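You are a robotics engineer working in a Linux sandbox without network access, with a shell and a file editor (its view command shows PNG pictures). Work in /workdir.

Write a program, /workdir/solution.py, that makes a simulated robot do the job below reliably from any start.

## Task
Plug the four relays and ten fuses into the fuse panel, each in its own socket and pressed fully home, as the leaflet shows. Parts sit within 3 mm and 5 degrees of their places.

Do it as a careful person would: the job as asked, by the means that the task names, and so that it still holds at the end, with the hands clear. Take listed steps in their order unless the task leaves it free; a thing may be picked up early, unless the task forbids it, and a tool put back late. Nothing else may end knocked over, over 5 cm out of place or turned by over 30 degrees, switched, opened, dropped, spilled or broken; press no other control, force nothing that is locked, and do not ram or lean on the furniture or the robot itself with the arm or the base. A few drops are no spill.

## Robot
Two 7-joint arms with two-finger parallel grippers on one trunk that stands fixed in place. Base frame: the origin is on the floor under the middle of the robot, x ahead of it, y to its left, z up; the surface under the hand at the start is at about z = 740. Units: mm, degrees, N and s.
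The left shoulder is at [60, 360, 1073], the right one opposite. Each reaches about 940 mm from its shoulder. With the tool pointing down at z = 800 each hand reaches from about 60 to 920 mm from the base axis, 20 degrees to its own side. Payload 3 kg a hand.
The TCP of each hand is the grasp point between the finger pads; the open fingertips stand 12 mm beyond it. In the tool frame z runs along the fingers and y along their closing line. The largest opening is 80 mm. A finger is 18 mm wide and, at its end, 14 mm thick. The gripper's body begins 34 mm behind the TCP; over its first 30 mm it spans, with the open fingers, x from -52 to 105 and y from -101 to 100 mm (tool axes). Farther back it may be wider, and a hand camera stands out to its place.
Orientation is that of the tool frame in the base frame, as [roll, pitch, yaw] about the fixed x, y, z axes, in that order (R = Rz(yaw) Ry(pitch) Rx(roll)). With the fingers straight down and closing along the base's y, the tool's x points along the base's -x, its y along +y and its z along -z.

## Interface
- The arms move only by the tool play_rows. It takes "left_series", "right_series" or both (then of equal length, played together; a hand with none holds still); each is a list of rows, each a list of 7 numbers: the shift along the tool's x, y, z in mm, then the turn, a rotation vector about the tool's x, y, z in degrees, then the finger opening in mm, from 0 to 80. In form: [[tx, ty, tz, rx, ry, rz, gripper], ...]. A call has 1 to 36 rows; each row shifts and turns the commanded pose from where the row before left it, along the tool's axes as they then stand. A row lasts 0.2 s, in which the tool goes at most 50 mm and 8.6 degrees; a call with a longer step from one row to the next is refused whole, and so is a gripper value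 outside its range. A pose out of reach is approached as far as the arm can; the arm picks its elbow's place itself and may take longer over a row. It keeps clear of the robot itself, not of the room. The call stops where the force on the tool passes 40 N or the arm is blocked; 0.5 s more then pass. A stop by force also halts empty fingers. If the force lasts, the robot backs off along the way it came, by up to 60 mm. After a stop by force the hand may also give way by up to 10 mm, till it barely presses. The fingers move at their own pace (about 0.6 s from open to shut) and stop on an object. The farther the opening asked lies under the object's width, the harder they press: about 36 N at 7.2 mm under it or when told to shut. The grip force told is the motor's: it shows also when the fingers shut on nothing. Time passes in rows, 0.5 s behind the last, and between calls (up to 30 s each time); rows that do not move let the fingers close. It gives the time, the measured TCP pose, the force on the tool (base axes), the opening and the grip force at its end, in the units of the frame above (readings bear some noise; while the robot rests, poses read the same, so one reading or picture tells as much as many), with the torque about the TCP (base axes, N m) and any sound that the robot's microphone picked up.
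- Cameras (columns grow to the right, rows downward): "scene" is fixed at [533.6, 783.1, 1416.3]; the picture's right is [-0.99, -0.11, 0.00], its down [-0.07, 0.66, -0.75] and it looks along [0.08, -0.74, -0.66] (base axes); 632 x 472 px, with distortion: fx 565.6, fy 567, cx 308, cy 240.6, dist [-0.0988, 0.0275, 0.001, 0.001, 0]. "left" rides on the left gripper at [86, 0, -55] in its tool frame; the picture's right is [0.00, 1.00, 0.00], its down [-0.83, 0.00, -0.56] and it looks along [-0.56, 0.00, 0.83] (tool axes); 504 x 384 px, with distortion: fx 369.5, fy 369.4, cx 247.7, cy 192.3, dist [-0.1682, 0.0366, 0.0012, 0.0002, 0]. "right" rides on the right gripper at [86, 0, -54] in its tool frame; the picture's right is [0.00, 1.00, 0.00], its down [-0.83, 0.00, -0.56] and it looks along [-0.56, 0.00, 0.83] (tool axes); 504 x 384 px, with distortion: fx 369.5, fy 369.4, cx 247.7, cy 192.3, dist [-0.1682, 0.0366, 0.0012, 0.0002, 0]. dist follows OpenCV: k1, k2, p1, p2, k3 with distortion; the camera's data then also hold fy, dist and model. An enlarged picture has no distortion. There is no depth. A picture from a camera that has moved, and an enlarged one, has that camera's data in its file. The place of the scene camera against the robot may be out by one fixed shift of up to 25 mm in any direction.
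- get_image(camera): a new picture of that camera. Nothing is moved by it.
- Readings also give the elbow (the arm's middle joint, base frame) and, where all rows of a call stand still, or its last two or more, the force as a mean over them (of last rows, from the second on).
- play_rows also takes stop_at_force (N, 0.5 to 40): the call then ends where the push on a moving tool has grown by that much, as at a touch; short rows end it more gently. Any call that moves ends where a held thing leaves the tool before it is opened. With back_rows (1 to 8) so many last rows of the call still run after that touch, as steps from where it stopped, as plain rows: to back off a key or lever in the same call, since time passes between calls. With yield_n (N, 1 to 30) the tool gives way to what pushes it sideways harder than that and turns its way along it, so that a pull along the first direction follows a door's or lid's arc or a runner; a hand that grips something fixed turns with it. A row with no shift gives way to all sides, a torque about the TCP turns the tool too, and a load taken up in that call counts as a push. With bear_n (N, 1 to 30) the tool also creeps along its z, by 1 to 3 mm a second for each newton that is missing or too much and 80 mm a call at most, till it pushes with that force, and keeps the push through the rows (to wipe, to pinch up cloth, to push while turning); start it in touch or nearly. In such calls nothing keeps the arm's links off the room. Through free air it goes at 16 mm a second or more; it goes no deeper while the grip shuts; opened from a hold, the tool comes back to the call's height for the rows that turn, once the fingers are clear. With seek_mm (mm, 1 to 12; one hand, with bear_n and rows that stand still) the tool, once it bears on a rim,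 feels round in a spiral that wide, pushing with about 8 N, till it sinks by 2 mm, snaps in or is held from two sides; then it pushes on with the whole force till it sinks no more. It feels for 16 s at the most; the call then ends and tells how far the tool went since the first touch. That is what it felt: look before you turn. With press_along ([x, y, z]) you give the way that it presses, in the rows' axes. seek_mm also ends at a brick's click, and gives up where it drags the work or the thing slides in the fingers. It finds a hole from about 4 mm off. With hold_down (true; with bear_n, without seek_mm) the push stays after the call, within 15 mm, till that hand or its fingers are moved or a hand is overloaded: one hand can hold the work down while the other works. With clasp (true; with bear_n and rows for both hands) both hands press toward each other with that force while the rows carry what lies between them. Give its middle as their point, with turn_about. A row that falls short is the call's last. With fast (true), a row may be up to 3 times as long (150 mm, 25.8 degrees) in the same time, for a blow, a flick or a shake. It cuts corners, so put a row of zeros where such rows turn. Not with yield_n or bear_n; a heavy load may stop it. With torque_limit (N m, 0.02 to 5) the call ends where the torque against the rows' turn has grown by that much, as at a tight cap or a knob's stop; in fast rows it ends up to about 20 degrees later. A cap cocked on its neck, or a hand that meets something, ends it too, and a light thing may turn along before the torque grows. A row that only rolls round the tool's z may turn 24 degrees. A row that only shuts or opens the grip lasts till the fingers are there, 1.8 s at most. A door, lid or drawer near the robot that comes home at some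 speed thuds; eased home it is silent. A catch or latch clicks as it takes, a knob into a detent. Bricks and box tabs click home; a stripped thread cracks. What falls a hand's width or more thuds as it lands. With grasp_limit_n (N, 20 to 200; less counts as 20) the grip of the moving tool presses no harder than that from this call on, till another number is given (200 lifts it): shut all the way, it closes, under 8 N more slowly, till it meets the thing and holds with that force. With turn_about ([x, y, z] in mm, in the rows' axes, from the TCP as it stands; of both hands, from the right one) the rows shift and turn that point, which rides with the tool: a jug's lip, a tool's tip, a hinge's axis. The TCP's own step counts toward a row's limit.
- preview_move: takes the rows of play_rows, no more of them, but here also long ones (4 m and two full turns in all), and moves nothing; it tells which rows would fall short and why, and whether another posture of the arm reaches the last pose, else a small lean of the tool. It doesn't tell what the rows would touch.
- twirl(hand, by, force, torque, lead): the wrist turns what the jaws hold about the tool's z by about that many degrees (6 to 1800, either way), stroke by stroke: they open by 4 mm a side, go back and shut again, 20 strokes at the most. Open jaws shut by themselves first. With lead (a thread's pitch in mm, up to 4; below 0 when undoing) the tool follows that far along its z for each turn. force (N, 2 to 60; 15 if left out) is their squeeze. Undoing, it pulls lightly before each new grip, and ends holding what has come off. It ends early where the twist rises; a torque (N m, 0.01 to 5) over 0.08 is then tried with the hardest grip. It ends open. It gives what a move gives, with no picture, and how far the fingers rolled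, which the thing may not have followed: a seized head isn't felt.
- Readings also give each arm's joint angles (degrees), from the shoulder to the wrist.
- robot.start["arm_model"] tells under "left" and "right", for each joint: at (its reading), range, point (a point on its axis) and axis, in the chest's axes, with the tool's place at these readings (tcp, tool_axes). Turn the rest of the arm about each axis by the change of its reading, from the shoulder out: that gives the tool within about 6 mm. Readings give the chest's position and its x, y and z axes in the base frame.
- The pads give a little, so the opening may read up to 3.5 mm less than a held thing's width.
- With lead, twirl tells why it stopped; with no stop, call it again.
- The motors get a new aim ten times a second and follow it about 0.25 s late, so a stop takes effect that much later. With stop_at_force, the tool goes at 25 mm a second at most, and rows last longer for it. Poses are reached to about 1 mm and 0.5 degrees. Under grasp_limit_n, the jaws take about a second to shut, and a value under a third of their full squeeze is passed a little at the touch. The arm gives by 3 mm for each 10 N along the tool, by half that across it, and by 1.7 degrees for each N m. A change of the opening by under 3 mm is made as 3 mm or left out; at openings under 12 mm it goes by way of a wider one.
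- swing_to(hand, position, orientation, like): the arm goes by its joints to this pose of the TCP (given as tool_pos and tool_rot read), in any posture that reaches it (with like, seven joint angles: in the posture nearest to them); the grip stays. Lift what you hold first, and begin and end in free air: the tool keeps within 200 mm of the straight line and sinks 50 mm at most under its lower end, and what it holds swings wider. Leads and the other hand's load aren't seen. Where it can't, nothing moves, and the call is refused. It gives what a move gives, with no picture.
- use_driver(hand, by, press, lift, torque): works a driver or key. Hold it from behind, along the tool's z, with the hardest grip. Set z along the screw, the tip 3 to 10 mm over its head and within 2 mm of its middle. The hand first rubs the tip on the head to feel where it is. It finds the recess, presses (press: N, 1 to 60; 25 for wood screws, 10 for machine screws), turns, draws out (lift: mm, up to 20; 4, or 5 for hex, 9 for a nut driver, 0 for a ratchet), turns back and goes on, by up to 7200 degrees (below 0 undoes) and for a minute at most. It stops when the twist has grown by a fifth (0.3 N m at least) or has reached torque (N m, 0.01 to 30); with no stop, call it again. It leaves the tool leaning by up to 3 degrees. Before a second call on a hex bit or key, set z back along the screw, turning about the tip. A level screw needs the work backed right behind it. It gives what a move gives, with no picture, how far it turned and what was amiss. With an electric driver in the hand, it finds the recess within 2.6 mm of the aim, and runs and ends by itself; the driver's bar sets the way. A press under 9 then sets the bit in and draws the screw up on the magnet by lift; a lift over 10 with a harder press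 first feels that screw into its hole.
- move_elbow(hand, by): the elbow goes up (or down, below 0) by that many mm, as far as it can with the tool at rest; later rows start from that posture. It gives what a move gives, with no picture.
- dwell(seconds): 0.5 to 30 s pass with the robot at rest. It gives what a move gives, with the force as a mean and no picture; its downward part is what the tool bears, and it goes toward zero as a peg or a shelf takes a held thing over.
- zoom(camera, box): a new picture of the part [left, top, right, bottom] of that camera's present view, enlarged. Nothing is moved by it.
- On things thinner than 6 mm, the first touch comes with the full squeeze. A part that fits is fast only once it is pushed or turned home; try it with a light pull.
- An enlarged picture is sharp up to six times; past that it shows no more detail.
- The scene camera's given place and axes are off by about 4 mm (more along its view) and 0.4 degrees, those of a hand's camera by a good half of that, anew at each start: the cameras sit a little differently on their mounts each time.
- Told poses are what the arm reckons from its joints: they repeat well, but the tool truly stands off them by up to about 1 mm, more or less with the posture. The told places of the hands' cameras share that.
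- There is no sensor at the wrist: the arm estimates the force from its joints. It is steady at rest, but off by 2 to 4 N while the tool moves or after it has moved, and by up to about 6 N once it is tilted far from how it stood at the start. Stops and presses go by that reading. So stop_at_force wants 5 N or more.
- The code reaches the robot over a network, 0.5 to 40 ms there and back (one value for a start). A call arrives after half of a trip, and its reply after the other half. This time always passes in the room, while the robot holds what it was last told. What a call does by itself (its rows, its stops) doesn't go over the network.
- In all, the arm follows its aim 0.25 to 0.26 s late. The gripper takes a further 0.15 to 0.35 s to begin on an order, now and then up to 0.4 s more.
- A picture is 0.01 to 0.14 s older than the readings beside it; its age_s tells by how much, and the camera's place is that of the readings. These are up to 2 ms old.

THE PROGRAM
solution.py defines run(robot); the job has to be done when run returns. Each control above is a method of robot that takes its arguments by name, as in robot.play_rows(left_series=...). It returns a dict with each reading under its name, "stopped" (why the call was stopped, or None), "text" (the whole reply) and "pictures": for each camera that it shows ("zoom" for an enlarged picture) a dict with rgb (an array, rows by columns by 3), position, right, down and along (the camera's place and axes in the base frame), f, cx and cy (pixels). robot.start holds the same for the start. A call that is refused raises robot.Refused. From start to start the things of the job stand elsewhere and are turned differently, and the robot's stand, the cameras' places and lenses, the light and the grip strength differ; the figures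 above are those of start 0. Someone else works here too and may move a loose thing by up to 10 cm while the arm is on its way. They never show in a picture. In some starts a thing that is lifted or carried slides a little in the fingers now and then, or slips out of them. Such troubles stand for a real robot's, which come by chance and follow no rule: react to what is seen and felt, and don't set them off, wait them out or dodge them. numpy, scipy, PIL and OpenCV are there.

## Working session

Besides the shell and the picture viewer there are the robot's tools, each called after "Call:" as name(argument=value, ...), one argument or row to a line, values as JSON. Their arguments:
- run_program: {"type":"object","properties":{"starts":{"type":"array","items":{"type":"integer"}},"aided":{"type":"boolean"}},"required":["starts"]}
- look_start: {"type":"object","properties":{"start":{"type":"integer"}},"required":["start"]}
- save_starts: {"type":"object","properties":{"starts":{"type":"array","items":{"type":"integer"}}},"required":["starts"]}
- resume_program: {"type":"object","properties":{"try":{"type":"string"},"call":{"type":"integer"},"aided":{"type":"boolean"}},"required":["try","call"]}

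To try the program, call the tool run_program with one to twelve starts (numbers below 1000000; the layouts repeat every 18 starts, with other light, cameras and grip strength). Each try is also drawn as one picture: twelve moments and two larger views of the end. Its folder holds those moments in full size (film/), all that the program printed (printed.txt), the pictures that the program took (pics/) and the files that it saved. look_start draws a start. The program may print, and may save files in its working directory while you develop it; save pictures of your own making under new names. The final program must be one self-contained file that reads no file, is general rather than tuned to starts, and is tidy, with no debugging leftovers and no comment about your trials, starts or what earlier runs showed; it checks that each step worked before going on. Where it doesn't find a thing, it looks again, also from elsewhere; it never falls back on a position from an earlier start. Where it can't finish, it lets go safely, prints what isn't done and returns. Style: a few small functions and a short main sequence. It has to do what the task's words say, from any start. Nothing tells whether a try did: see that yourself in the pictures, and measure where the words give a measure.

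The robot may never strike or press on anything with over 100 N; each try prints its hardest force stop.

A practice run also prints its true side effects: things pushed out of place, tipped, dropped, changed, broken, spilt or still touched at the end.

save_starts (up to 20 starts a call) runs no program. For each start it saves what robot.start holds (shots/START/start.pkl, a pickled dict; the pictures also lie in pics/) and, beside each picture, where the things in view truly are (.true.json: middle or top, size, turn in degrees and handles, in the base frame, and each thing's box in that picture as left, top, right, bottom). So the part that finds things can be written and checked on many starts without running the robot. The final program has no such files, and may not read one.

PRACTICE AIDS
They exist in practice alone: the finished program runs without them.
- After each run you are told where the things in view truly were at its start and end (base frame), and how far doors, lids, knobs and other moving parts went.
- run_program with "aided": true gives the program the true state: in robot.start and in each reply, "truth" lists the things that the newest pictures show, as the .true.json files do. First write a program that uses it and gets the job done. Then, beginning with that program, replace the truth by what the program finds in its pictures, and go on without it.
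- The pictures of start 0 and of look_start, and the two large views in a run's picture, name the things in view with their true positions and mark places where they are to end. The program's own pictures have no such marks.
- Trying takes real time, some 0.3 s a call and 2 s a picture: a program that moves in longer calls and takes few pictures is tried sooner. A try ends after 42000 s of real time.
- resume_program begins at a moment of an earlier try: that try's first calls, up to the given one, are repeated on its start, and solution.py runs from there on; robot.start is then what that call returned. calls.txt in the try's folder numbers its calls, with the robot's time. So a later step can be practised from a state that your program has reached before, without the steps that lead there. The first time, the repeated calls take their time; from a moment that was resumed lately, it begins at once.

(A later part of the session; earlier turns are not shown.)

Call:
run_program(
  starts=[8025,8026,8027,8028,8029,8030,8031,8032,8033,8034,8035,8036],
)

```text
start 8025: the program ran to its end; ended at 1308 s after 815 calls; force stops 0; side effects: none; picture: runs/037_start8025/film.png
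truly, at the start (base frame, mm): black relay middle [531.0, 356.0, 754.0], turned -16.0 degrees; green relay middle [544.0, 122.0, 754.0], turned 120.0 degrees; grey relay middle [583.0, 196.0, 754.0], turned -75.0 degrees; yellow relay middle [843.0, 323.0, 754.0], turned -105.0 degrees; blue maxi fuse middle [530.0, -190.0, 744.0], turned 1.0 degrees; orange maxi fuse middle [528.0, 28.0, 744.0], turned 75.0 degrees; green maxi fuse middle [564.0, -297.0, 744.0], turned -12.0 degrees; red maxi fuse middle [860.0, -264.0, 744.0], turned 44.0 degrees; yellow blade fuse middle [797.0, -230.0, 743.0], turned 79.0 degrees; red blade fuse middle [610.0, 86.0, 749.0], turned 178.0 degrees; green blade fuse middle [794.0, -99.0, 743.0], turned -96.0 degrees; brown blade fuse middle [638.0, -389.0, 743.0], turned 169.0 degrees; blue blade fuse middle [494.0, -30.0, 743.0], turned 151.0 degrees; purple blade fuse middle [560.0, -77.0, 743.0], turned 76.0 degrees; relay holder middle [685.0, 255.0, 749.0], turned -90.0 degrees; fuse holder middle [685.0, -275.0, 749.0], turned -90.0 degrees
truly, at the end (base frame, mm): black relay middle [719.0, 78.0, 797.0], turned -90.0 degrees; green relay middle [719.0, 26.0, 798.0], turned -90.0 degrees; grey relay middle [719.0, -26.0, 797.0], turned -90.0 degrees; yellow relay middle [719.0, -78.0, 797.0], turned -90.0 degrees; blue maxi fuse middle [661.0, 92.0, 795.0], turned -90.0 degrees; orange maxi fuse middle [661.0, 66.0, 795.0], turned -90.0 degrees; green maxi fuse middle [661.0, 40.0, 795.0], turned -90.0 degrees; red maxi fuse middle [661.0, 14.0, 795.0], turned -90.0 degrees; yellow blade fuse middle [661.0, -18.0, 793.0], turned -90.0 degrees; red blade fuse middle [661.0, -35.0, 793.0], turned -90.0 degrees; green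 blade fuse middle [661.0, -51.0, 793.0], turned -90.0 degrees; brown blade fuse middle [661.0, -67.0, 793.0], turned -90.0 degrees; blue blade fuse middle [661.0, -84.0, 793.0], turned -90.0 degrees; purple blade fuse middle [661.0, -101.0, 793.0], turned -90.0 degrees
green blade fuse: it is not well between the fingers; trying again
All relays and fuses are home.

start 8026: the program ran to its end; ended at 1236 s after 796 calls; force stops 0; side effects: none; picture: runs/037_start8026/film.png
truly, at the start (base frame, mm): black relay middle [448.0, 58.0, 754.0], turned 150.0 degrees; green relay middle [466.0, 122.0, 754.0], turned 154.0 degrees; grey relay middle [710.0, 84.0, 754.0], turned -10.0 degrees; yellow relay middle [601.0, 389.0, 754.0], turned 41.0 degrees; blue maxi fuse middle [376.0, -170.0, 744.0], turned 38.0 degrees; orange maxi fuse middle [694.0, -194.0, 744.0], turned -94.0 degrees; green maxi fuse middle [729.0, -125.0, 744.0], turned 178.0 degrees; red maxi fuse middle [529.0, -135.0, 750.0], turned -76.0 degrees; yellow blade fuse middle [651.0, -141.0, 749.0], turned -80.0 degrees; red blade fuse middle [805.0, -281.0, 743.0], turned -11.0 degrees; green blade fuse middle [557.0, -423.0, 743.0], turned -85.0 degrees; brown blade fuse middle [399.0, -111.0, 743.0], turned 138.0 degrees; blue blade fuse middle [724.0, -357.0, 743.0], turned 163.0 degrees; purple blade fuse middle [617.0, -180.0, 743.0], turned 134.0 degrees; fuse holder middle [585.0, -275.0, 749.0], turned -90.0 degrees; relay holder middle [585.0, 255.0, 749.0], turned -90.0 degrees
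truly, at the end (base frame, mm): black relay middle [619.0, 78.0, 798.0], turned -90.0 degrees; green relay middle [619.0, 26.0, 797.0], turned -90.0 degrees; grey relay middle [619.0, -26.0, 797.0], turned -90.0 degrees; yellow relay middle [619.0, -78.0, 797.0], turned -90.0 degrees; blue maxi fuse middle [561.0, 92.0, 795.0], turned 90.0 degrees; orange maxi fuse middle [561.0, 66.0, 795.0], turned -90.0 degrees; green maxi fuse middle [561.0, 40.0, 796.0], turned -90.0 degrees; red maxi fuse middle [561.0, 14.0, 795.0], turned -90.0 degrees; yellow blade fuse middle [561.0, -18.0, 794.0], turned -90.0 degrees; red blade fuse middle [561.0, -35.0, 793.0], turned -90.0 degrees; green blade fuse middle [561.0, -51.0, 793.0], turned -90.0 degrees; brown blade fuse middle [561.0, -67.0, 793.0], turned -90.0 degrees; blue blade fuse middle [561.0, -84.0, 793.0], turned -90.0 degrees; purple blade fuse middle [561.0, -101.0, 793.0], turned -90.0 degrees; fuse holder middle [585.0, -275.0, 749.0], turned -90.0 degrees; relay holder middle [585.0, 255.0, 749.0], turned -90.0 degrees
All relays and fuses are home.

start 8027: the program ran to its end; ended at 1356 s after 853 calls; force stops 0; side effects: none; picture: runs/037_start8027/film.png
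truly, at the start (base frame, mm): black relay middle [836.0, 336.0, 754.0], turned -68.0 degrees; green relay middle [589.0, 319.0, 754.0], turned 46.0 degrees; grey relay middle [476.0, 266.0, 754.0], turned 105.0 degrees; yellow relay middle [553.0, 116.0, 754.0], turned -91.0 degrees; blue maxi fuse middle [547.0, 6.0, 744.0], turned 120.0 degrees; orange maxi fuse middle [846.0, -119.0, 744.0], turned 56.0 degrees; green maxi fuse middle [780.0, -255.0, 744.0], turned -2.0 degrees; red maxi fuse middle [820.0, -49.0, 744.0], turned -79.0 degrees; yellow blade fuse middle [574.0, -165.0, 743.0], turned 123.0 degrees; red blade fuse middle [775.0, -141.0, 743.0], turned -168.0 degrees; green blade fuse middle [791.0, -96.0, 743.0], turned -71.0 degrees; brown blade fuse middle [817.0, 246.0, 743.0], turned 139.0 degrees; blue blade fuse middle [725.0, -326.0, 743.0], turned 43.0 degrees; purple blade fuse middle [653.0, 13.0, 749.0], turned -103.0 degrees; fuse holder middle [685.0, -125.0, 749.0], turned -90.0 degrees; relay holder middle [685.0, 405.0, 749.0], turned -90.0 degrees
truly, at the end (base frame, mm): black relay middle [719.0, 228.0, 797.0], turned -90.0 degrees; green relay middle [719.0, 176.0, 798.0], turned -90.0 degrees; grey relay middle [719.0, 124.0, 797.0], turned -90.0 degrees; yellow relay middle [719.0, 72.0, 797.0], turned -90.0 degrees; blue maxi fuse middle [661.0, 242.0, 795.0], turned 90.0 degrees; orange maxi fuse middle [661.0, 216.0, 795.0], turned -90.0 degrees; green maxi fuse middle [661.0, 190.0, 796.0], turned -90.0 degrees; red maxi fuse middle [661.0, 164.0, 795.0], turned -90.0 degrees; yellow blade fuse middle [661.0, 132.0, 793.0], turned -90.0 degrees; red blade fuse middle [661.0, 115.0, 793.0], turned -90.0 degrees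; green blade fuse middle [661.0, 99.0, 794.0], turned -90.0 degrees; brown blade fuse middle [661.0, 82.0, 793.0], turned -90.0 degrees; blue blade fuse middle [661.0, 66.0, 793.0], turned -90.0 degrees; purple blade fuse middle [661.0, 49.0, 793.0], turned -90.0 degrees; relay holder middle [685.0, 405.0, 749.0], turned -90.0 degrees
yellow blade fuse: it is not well between the fingers; trying again
All relays and fuses are home.

start 8028: the program ran to its end; ended at 1264 s after 805 calls; force stops 0; side effects: none; picture: runs/037_start8028/film.png
truly, at the start (base frame, mm): black relay middle [799.0, 147.0, 754.0], turned 16.0 degrees; green relay middle [582.0, 173.0, 754.0], turned -17.0 degrees; grey relay middle [800.0, 264.0, 754.0], turned -69.0 degrees; yellow relay middle [722.0, 368.0, 754.0], turned 51.0 degrees; blue maxi fuse middle [608.0, 19.0, 750.0], turned -173.0 degrees; orange maxi fuse middle [802.0, -407.0, 744.0], turned 120.0 degrees; green maxi fuse middle [769.0, -99.0, 750.0], turned 3.0 degrees; red maxi fuse middle [760.0, -202.0, 744.0], turned -86.0 degrees; yellow blade fuse middle [812.0, -257.0, 743.0], turned -83.0 degrees; red blade fuse middle [488.0, -173.0, 743.0], turned -33.0 degrees; green blade fuse middle [590.0, -202.0, 743.0], turned 147.0 degrees; brown blade fuse middle [823.0, -164.0, 743.0], turned -107.0 degrees; blue blade fuse middle [473.0, -237.0, 743.0], turned -102.0 degrees; purple blade fuse middle [598.0, -167.0, 743.0], turned -118.0 degrees; relay holder middle [685.0, 255.0, 749.0], turned -90.0 degrees; fuse holder middle [685.0, -275.0, 749.0], turned -90.0 degrees
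truly, at the end (base frame, mm): black relay middle [719.0, 78.0, 798.0], turned -90.0 degrees; green relay middle [719.0, 26.0, 797.0], turned -91.0 degrees; grey relay middle [719.0, -26.0, 797.0], turned -90.0 degrees; yellow relay middle [719.0, -78.0, 798.0], turned -90.0 degrees; blue maxi fuse middle [661.0, 92.0, 795.0], turned -90.0 degrees; orange maxi fuse middle [661.0, 66.0, 795.0], turned -90.0 degrees; green maxi fuse middle [661.0, 40.0, 796.0], turned -90.0 degrees; red maxi fuse middle [661.0, 14.0, 795.0], turned -90.0 degrees; yellow blade fuse middle [661.0, -18.0, 793.0], turned -90.0 degrees; red blade fuse middle [661.0, -35.0, 793.0], turned -90.0 degrees; green blade fuse middle [661.0, -51.0, 793.0], turned -90.0 degrees; brown blade fuse middle [661.0, -68.0, 794.0], turned -90.0 degrees; blue blade fuse middle [661.0, -84.0, 793.0], turned -90.0 degrees; purple blade fuse middle [661.0, -101.0, 793.0], turned -90.0 degrees
All relays and fuses are home.

start 8029: the program ran to its end; ended at 1379 s after 867 calls; force stops 0; side effects: none; picture: runs/037_start8029/film.png
truly, at the start (base frame, mm): black relay middle [916.0, 282.0, 754.0], turned -68.0 degrees; green relay middle [519.0, 340.0, 754.0], turned 81.0 degrees; grey relay middle [518.0, 167.0, 754.0], turned 163.0 degrees; yellow relay middle [526.0, 224.0, 754.0], turned -73.0 degrees; blue maxi fuse middle [784.0, -281.0, 744.0], turned -110.0 degrees; orange maxi fuse middle [500.0, 16.0, 744.0], turned -128.0 degrees; green maxi fuse middle [833.0, -404.0, 744.0], turned 12.0 degrees; red maxi fuse middle [626.0, -171.0, 744.0], turned -113.0 degrees; yellow blade fuse middle [670.0, -398.0, 743.0], turned 22.0 degrees; red blade fuse middle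 [786.0, -224.0, 743.0], turned -137.0 degrees; green blade fuse middle [765.0, -163.0, 743.0], turned 129.0 degrees; brown blade fuse middle [537.0, -227.0, 743.0], turned 174.0 degrees; blue blade fuse middle [596.0, -226.0, 743.0], turned -35.0 degrees; purple blade fuse middle [533.0, -136.0, 743.0], turned -83.0 degrees; fuse holder middle [685.0, -275.0, 749.0], turned -90.0 degrees; relay holder middle [685.0, 255.0, 749.0], turned -90.0 degrees
truly, at the end (base frame, mm): black relay middle [719.0, 78.0, 797.0], turned -90.0 degrees; green relay middle [719.0, 26.0, 797.0], turned -90.0 degrees; grey relay middle [719.0, -27.0, 798.0], turned -90.0 degrees; yellow relay middle [719.0, -78.0, 797.0], turned -90.0 degrees; blue maxi fuse middle [661.0, 92.0, 795.0], turned -90.0 degrees; orange maxi fuse middle [661.0, 66.0, 795.0], turned -90.0 degrees; green maxi fuse middle [661.0, 40.0, 795.0], turned -90.0 degrees; red maxi fuse middle [661.0, 14.0, 795.0], turned -90.0 degrees; yellow blade fuse middle [661.0, -18.0, 793.0], turned -90.0 degrees; red blade fuse middle [661.0, -35.0, 794.0], turned -90.0 degrees; green blade fuse middle [661.0, -51.0, 793.0], turned -90.0 degrees; brown blade fuse middle [661.0, -68.0, 793.0], turned -90.0 degrees; blue blade fuse middle [661.0, -84.0, 793.0], turned -90.0 degrees; purple blade fuse middle [661.0, -101.0, 793.0], turned -90.0 degrees
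All relays and fuses are home.

start 8030: the program ran to its end; ended at 1273 s after 805 calls; force stops 0; side effects: none; picture: runs/037_start8030/film.png
truly, at the start (base frame, mm): black relay middle [708.0, 122.0, 754.0], turned -118.0 degrees; green relay middle [542.0, 109.0, 757.0], turned 90.0 degrees; grey relay middle [692.0, 60.0, 754.0], turned 133.0 degrees; yellow relay middle [612.0, 117.0, 754.0], turned 93.0 degrees; blue maxi fuse middle [396.0, -299.0, 744.0], turned 135.0 degrees; orange maxi fuse middle [692.0, -302.0, 744.0], turned -69.0 degrees; green maxi fuse middle [787.0, -266.0, 744.0], turned -54.0 degrees; red maxi fuse middle [725.0, -241.0, 744.0], turned 21.0 degrees; yellow blade fuse middle [467.0, -91.0, 743.0], turned 111.0 degrees; green blade fuse middle [625.0, -416.0, 743.0], turned 115.0 degrees; brown blade fuse middle [442.0, -178.0, 743.0], turned -115.0 degrees; blue blade fuse middle [729.0, -427.0, 743.0], turned -36.0 degrees; purple blade fuse middle [556.0, -206.0, 743.0], turned 154.0 degrees; relay holder middle [585.0, 205.0, 749.0], turned -90.0 degrees; fuse holder middle [585.0, -325.0, 749.0], turned -90.0 degrees
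truly, at the end (base frame, mm): black relay middle [619.0, 28.0, 798.0], turned -90.0 degrees; green relay middle [619.0, -24.0, 798.0], turned -90.0 degrees; grey relay middle [619.0, -76.0, 798.0], turned -90.0 degrees; yellow relay middle [619.0, -128.0, 798.0], turned -90.0 degrees; blue maxi fuse middle [561.0, 42.0, 795.0], turned 90.0 degrees; orange maxi fuse middle [561.0, 16.0, 796.0], turned -90.0 degrees; green maxi fuse middle [561.0, -10.0, 795.0], turned -90.0 degrees; red maxi fuse middle [561.0, -36.0, 795.0], turned -90.0 degrees; yellow blade fuse middle [561.0, -68.0, 793.0], turned 90.0 degrees; red blade fuse middle [561.0, -85.0, 793.0], turned -90.0 degrees; green blade fuse middle [561.0, -101.0, 793.0], turned -90.0 degrees; brown blade fuse middle [561.0, -117.0, 794.0], turned -90.0 degrees; blue blade fuse middle [561.0, -134.0, 793.0], turned -90.0 degrees; purple blade fuse middle [561.0, -151.0, 793.0], turned -90.0 degrees; fuse holder middle [585.0, -325.0, 749.0], turned -90.0 degrees; relay holder middle [585.0, 205.0, 749.0], turned -90.0 degrees
All relays and fuses are home.

start 8031: the program ran to its end; ended at 1434 s after 848 calls; force stops 0; side effects: none; picture: runs/037_start8031/film.png
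truly, at the start (base frame, mm): black relay middle [771.0, -80.0, 759.0], turned 0.0 degrees; green relay middle [548.0, 291.0, 754.0], turned -1.0 degrees; grey relay middle [613.0, 157.0, 758.0], turned 66.0 degrees; yellow relay middle [843.0, 212.0, 754.0], turned -10.0 degrees; blue maxi fuse middle [684.0, -141.0, 750.0], turned -101.0 degrees; orange maxi fuse middle [712.0, -453.0, 744.0], turned -84.0 degrees; green maxi fuse middle [881.0, -364.0, 744.0], turned -100.0 degrees; red maxi fuse middle [510.0, -61.0, 744.0], turned 1.0 degrees; yellow blade fuse middle [609.0, -76.0, 749.0], turned 163.0 degrees; red blade fuse middle [799.0, -326.0, 743.0], turned -165.0 degrees; green blade fuse middle [521.0, -135.0, 743.0], turned 85.0 degrees; brown blade fuse middle [493.0, -180.0, 743.0], turned -84.0 degrees; blue blade fuse middle [538.0, 5.0, 743.0], turned 176.0 degrees; purple blade fuse middle [515.0, -283.0, 743.0], turned 110.0 degrees; fuse holder middle [685.0, -275.0, 749.0], turned -90.0 degrees; relay holder middle [685.0, 255.0, 749.0], turned -90.0 degrees
truly, at the end (base frame, mm): black relay middle [719.0, 78.0, 797.0], turned -90.0 degrees; green relay middle [719.0, 26.0, 798.0], turned -90.0 degrees; grey relay middle [719.0, -26.0, 797.0], turned -90.0 degrees; yellow relay middle [719.0, -78.0, 797.0], turned -90.0 degrees; blue maxi fuse middle [661.0, 92.0, 795.0], turned -90.0 degrees; orange maxi fuse middle [661.0, 66.0, 796.0], turned -90.0 degrees; green maxi fuse middle [661.0, 40.0, 795.0], turned -90.0 degrees; red maxi fuse middle [661.0, 14.0, 796.0], turned -90.0 degrees; yellow blade fuse middle [661.0, -18.0, 793.0], turned -90.0 degrees; red blade fuse middle [661.0, -35.0, 794.0], turned -90.0 degrees; green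 blade fuse middle [661.0, -51.0, 794.0], turned -90.0 degrees; brown blade fuse middle [661.0, -68.0, 793.0], turned -90.0 degrees; blue blade fuse middle [661.0, -84.0, 793.0], turned -90.0 degrees; purple blade fuse middle [661.0, -101.0, 793.0], turned -90.0 degrees
orange maxi fuse: it is not where it was; trying again
All relays and fuses are home.

start 8032: the program ran to its end; ended at 1408 s after 867 calls; force stops 0; side effects: none; picture: runs/037_start8032/film.png
truly, at the start (base frame, mm): black relay middle [630.0, 205.0, 758.0], turned 90.0 degrees; green relay middle [779.0, 105.0, 757.0], turned 0.0 degrees; grey relay middle [774.0, 265.0, 754.0], turned -11.0 degrees; yellow relay middle [895.0, 253.0, 754.0], turned 150.0 degrees; blue maxi fuse middle [486.0, -215.0, 744.0], turned 49.0 degrees; orange maxi fuse middle [520.0, -115.0, 744.0], turned 162.0 degrees; green maxi fuse middle [765.0, -279.0, 744.0], turned -3.0 degrees; red maxi fuse middle [822.0, -166.0, 744.0], turned -73.0 degrees; yellow blade fuse middle [848.0, -324.0, 743.0], turned -124.0 degrees; red blade fuse middle [510.0, -56.0, 743.0], turned 73.0 degrees; green blade fuse middle [569.0, -57.0, 743.0], turned -129.0 degrees; brown blade fuse middle [803.0, -112.0, 743.0], turned -68.0 degrees; purple blade fuse middle [601.0, 97.0, 747.0], turned 180.0 degrees; fuse holder middle [685.0, -225.0, 749.0], turned -90.0 degrees; relay holder middle [685.0, 305.0, 749.0], turned -90.0 degrees; leaflet middle [963.0, -51.0, 873.0], turned -87.0 degrees
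truly, at the end (base frame, mm): black relay middle [719.0, 128.0, 797.0], turned -90.0 degrees; green relay middle [719.0, 76.0, 797.0], turned -90.0 degrees; grey relay middle [719.0, 24.0, 798.0], turned -90.0 degrees; yellow relay middle [719.0, -28.0, 798.0], turned -90.0 degrees; blue maxi fuse middle [661.0, 142.0, 795.0], turned -90.0 degrees; orange maxi fuse middle [661.0, 116.0, 796.0], turned -90.0 degrees; green maxi fuse middle [661.0, 90.0, 796.0], turned -90.0 degrees; red maxi fuse middle [661.0, 64.0, 795.0], turned -90.0 degrees; yellow blade fuse middle [661.0, 32.0, 793.0], turned -90.0 degrees; red blade fuse middle [661.0, 15.0, 793.0], turned -90.0 degrees; green blade fuse middle [661.0, -1.0, 793.0], turned -90.0 degrees; brown blade fuse middle [661.0, -18.0, 793.0], turned -90.0 degrees; blue blade fuse middle [661.0, -34.0, 793.0], turned -90.0 degrees; purple blade fuse middle [661.0, -51.0, 793.0], turned -90.0 degrees; relay holder middle [685.0, 305.0, 749.0], turned -90.0 degrees
brown blade fuse: stopped (right hand): the held thing left the tool; the commanded pose is now the measured one; trying again
All relays and fuses are home.

start 8033: the program ran to its end; ended at 1403 s after 847 calls; force stops 0; side effects: none; picture: runs/037_start8033/film.png
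truly, at the start (base frame, mm): black relay middle [540.0, 339.0, 754.0], turned -101.0 degrees; green relay middle [453.0, 151.0, 754.0], turned -96.0 degrees; grey relay middle [819.0, 367.0, 754.0], turned -147.0 degrees; yellow relay middle [542.0, 200.0, 754.0], turned 46.0 degrees; blue maxi fuse middle [793.0, 65.0, 744.0], turned -3.0 degrees; orange maxi fuse middle [676.0, -168.0, 744.0], turned 22.0 degrees; green maxi fuse middle [784.0, -88.0, 744.0], turned -2.0 degrees; red maxi fuse middle [878.0, -394.0, 744.0], turned -41.0 degrees; yellow blade fuse middle [745.0, -148.0, 748.0], turned -90.0 degrees; red blade fuse middle [838.0, -286.0, 743.0], turned -19.0 degrees; green blade fuse middle [849.0, -211.0, 743.0], turned -72.0 degrees; brown blade fuse middle [526.0, -27.0, 743.0], turned 82.0 degrees; blue blade fuse middle [670.0, -432.0, 743.0], turned -143.0 degrees; purple blade fuse middle [596.0, -21.0, 746.0], turned -179.0 degrees; relay holder middle [685.0, 255.0, 749.0], turned -90.0 degrees; fuse holder middle [685.0, -275.0, 749.0], turned -90.0 degrees
truly, at the end (base frame, mm): black relay middle [719.0, 78.0, 798.0], turned -90.0 degrees; green relay middle [719.0, 26.0, 798.0], turned -90.0 degrees; grey relay middle [719.0, -26.0, 797.0], turned -90.0 degrees; yellow relay middle [719.0, -78.0, 797.0], turned -90.0 degrees; blue maxi fuse middle [661.0, 92.0, 795.0], turned 90.0 degrees; orange maxi fuse middle [661.0, 66.0, 795.0], turned -90.0 degrees; green maxi fuse middle [661.0, 40.0, 795.0], turned -90.0 degrees; red maxi fuse middle [661.0, 14.0, 795.0], turned -90.0 degrees; yellow blade fuse middle [661.0, -18.0, 793.0], turned -90.0 degrees; red blade fuse middle [661.0, -35.0, 793.0], turned -90.0 degrees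; green blade fuse middle [661.0, -51.0, 793.0], turned -90.0 degrees; brown blade fuse middle [661.0, -68.0, 793.0], turned -90.0 degrees; blue blade fuse middle [661.0, -84.0, 793.0], turned -90.0 degrees; purple blade fuse middle [661.0, -101.0, 793.0], turned -90.0 degrees
black relay: stopped (left hand): the held thing left the tool; the commanded pose is now the measured one; trying again
All relays and fuses are home.

start 8034: the program ran to its end; ended at 1411 s after 891 calls; force stops 0; side effects: none; picture: runs/037_start8034/film.png
truly, at the start (base frame, mm): black relay middle [484.0, 230.0, 754.0], turned 21.0 degrees; green relay middle [537.0, -123.0, 755.0], turned -179.0 degrees; grey relay middle [758.0, 242.0, 754.0], turned 128.0 degrees; yellow relay middle [539.0, -51.0, 757.0], turned 180.0 degrees; blue maxi fuse middle [812.0, -275.0, 744.0], turned 139.0 degrees; orange maxi fuse middle [638.0, -426.0, 744.0], turned 52.0 degrees; green maxi fuse middle [490.0, -178.0, 744.0], turned -167.0 degrees; red maxi fuse middle [485.0, -304.0, 744.0], turned 157.0 degrees; yellow blade fuse middle [412.0, -354.0, 743.0], turned 90.0 degrees; red blade fuse middle [759.0, -245.0, 743.0], turned -41.0 degrees; green blade fuse middle [399.0, -113.0, 743.0], turned -102.0 degrees; brown blade fuse middle [559.0, -329.0, 743.0], turned -73.0 degrees; blue blade fuse middle [530.0, -228.0, 743.0], turned -107.0 degrees; purple blade fuse middle [762.0, -342.0, 743.0], turned 63.0 degrees; fuse holder middle [635.0, -325.0, 749.0], turned -90.0 degrees; relay holder middle [635.0, 205.0, 749.0], turned -90.0 degrees
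truly, at the end (base frame, mm): black relay middle [669.0, 28.0, 797.0], turned -90.0 degrees; green relay middle [669.0, -24.0, 797.0], turned -90.0 degrees; grey relay middle [669.0, -76.0, 797.0], turned -90.0 degrees; yellow relay middle [669.0, -128.0, 798.0], turned -90.0 degrees; blue maxi fuse middle [611.0, 42.0, 795.0], turned -90.0 degrees; orange maxi fuse middle [611.0, 16.0, 795.0], turned 90.0 degrees; green maxi fuse middle [611.0, -10.0, 796.0], turned -90.0 degrees; red maxi fuse middle [611.0, -36.0, 795.0], turned -90.0 degrees; yellow blade fuse middle [611.0, -68.0, 793.0], turned -90.0 degrees; red blade fuse middle [611.0, -85.0, 793.0], turned -90.0 degrees; green blade fuse middle [611.0, -101.0, 793.0], turned -90.0 degrees; brown blade fuse middle [611.0, -118.0, 794.0], turned -90.0 degrees; blue blade fuse middle [611.0, -134.0, 793.0], turned -90.0 degrees; purple blade fuse middle [611.0, -151.0, 793.0], turned -90.0 degrees; fuse holder middle [635.0, -325.0, 749.0], turned -90.0 degrees
red blade fuse: it is not well between the fingers; trying again
All relays and fuses are home.

start 8035: the program ran to its end; ended at 1383 s after 880 calls; force stops 0; side effects: none; picture: runs/037_start8035/film.png
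truly, at the start (base frame, mm): black relay middle [498.0, 14.0, 759.0], turned -179.0 degrees; green relay middle [441.0, 167.0, 754.0], turned 36.0 degrees; grey relay middle [734.0, 122.0, 754.0], turned -144.0 degrees; yellow relay middle [717.0, 304.0, 754.0], turned 78.0 degrees; blue maxi fuse middle [740.0, -243.0, 744.0], turned 88.0 degrees; orange maxi fuse middle [705.0, -185.0, 744.0], turned -17.0 degrees; green maxi fuse middle [717.0, -329.0, 744.0], turned 153.0 degrees; red maxi fuse middle [490.0, -320.0, 744.0], turned 16.0 degrees; yellow blade fuse middle [692.0, -86.0, 749.0], turned -125.0 degrees; red blade fuse middle [472.0, -146.0, 743.0], turned 101.0 degrees; green blade fuse middle [678.0, -54.0, 743.0], turned -155.0 degrees; brown blade fuse middle [467.0, -209.0, 743.0], turned -9.0 degrees; blue blade fuse middle [729.0, 67.0, 743.0], turned -170.0 degrees; purple blade fuse middle [433.0, 42.0, 743.0], turned -136.0 degrees; fuse holder middle [570.0, -306.0, 749.0], turned -87.0 degrees; relay holder middle [585.0, 255.0, 749.0], turned -90.0 degrees
truly, at the end (base frame, mm): black relay middle [619.0, 78.0, 798.0], turned -90.0 degrees; green relay middle [619.0, 26.0, 798.0], turned -90.0 degrees; grey relay middle [619.0, -26.0, 797.0], turned -90.0 degrees; yellow relay middle [619.0, -78.0, 797.0], turned -90.0 degrees; blue maxi fuse middle [561.0, 92.0, 795.0], turned -90.0 degrees; orange maxi fuse middle [561.0, 66.0, 796.0], turned -90.0 degrees; green maxi fuse middle [561.0, 40.0, 796.0], turned -90.0 degrees; red maxi fuse middle [561.0, 14.0, 795.0], turned -90.0 degrees; yellow blade fuse middle [561.0, -18.0, 793.0], turned -90.0 degrees; red blade fuse middle [561.0, -35.0, 793.0], turned -90.0 degrees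; green blade fuse middle [561.0, -51.0, 794.0], turned -90.0 degrees; brown blade fuse middle [561.0, -68.0, 793.0], turned -90.0 degrees; blue blade fuse middle [561.0, -84.0, 793.0], turned -90.0 degrees; purple blade fuse middle [561.0, -101.0, 794.0], turned -90.0 degrees; fuse holder middle [570.0, -306.0, 749.0], turned -87.0 degrees; relay holder middle [585.0, 255.0, 749.0], turned -90.0 degrees
All relays and fuses are home.

start 8036: the program ran to its end; ended at 1312 s after 838 calls; force stops 1, the hardest at 40 N; side effects: none; picture: runs/037_start8036/film.png
truly, at the start (base frame, mm): black relay middle [580.0, 471.0, 754.0], turned 147.0 degrees; green relay middle [390.0, 239.0, 754.0], turned 24.0 degrees; grey relay middle [719.0, 278.0, 754.0], turned 79.0 degrees; yellow relay middle [690.0, 479.0, 754.0], turned -63.0 degrees; blue maxi fuse middle [706.0, -67.0, 744.0], turned 175.0 degrees; orange maxi fuse middle [743.0, -167.0, 744.0], turned -8.0 degrees; green maxi fuse middle [648.0, -290.0, 744.0], turned -157.0 degrees; red maxi fuse middle [452.0, -293.0, 744.0], turned 101.0 degrees; yellow blade fuse middle [666.0, -147.0, 743.0], turned 166.0 degrees; red blade fuse middle [392.0, -83.0, 743.0], turned -104.0 degrees; green blade fuse middle [459.0, -220.0, 743.0], turned -84.0 degrees; brown blade fuse middle [459.0, -49.0, 743.0], turned 66.0 degrees; blue blade fuse middle [577.0, -291.0, 743.0], turned 66.0 degrees; purple blade fuse middle [417.0, 50.0, 743.0], turned -146.0 degrees; fuse holder middle [585.0, -175.0, 749.0], turned -90.0 degrees; relay holder middle [585.0, 355.0, 749.0], turned -90.0 degrees
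truly, at the end (base frame, mm): black relay middle [619.0, 178.0, 797.0], turned -90.0 degrees; green relay middle [619.0, 126.0, 798.0], turned -90.0 degrees; grey relay middle [619.0, 74.0, 798.0], turned -90.0 degrees; yellow relay middle [619.0, 22.0, 797.0], turned -90.0 degrees; blue maxi fuse middle [561.0, 192.0, 795.0], turned -90.0 degrees; orange maxi fuse middle [561.0, 166.0, 795.0], turned -90.0 degrees; green maxi fuse middle [561.0, 140.0, 795.0], turned -90.0 degrees; red maxi fuse middle [561.0, 114.0, 795.0], turned -90.0 degrees; yellow blade fuse middle [561.0, 82.0, 793.0], turned -90.0 degrees; red blade fuse middle [561.0, 65.0, 794.0], turned -90.0 degrees; green blade fuse middle [561.0, 49.0, 793.0], turned -90.0 degrees; brown blade fuse middle [561.0, 32.0, 794.0], turned -90.0 degrees; blue blade fuse middle [561.0, 16.0, 793.0], turned -90.0 degrees; purple blade fuse middle [561.0, -1.0, 793.0], turned -90.0 degrees; relay holder middle [585.0, 355.0, 749.0], turned -90.0 degrees
All relays and fuses are home.
```

```bash
cd /workdir && cmp solution.py tmp/final_v4.py && echo SAME; ls runs/037_start8036; cat runs/037_start8036/printed.txt; grep -n -i -E "stop|force" runs/037_start8036/calls.txt | grep -v stop_at_force | head -20; head -5 runs/037_start8036/calls.txt | cut -c1-300
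```

```text
SAME
calls.txt
film
film.png
pics
printed.txt
solution.py
All relays and fuses are home.
1 1.4 s swing_to
2 2.8 s swing_to
3 2.8 s zoom
4 5.6 s swing_to
5 6.9 s play_rows
```

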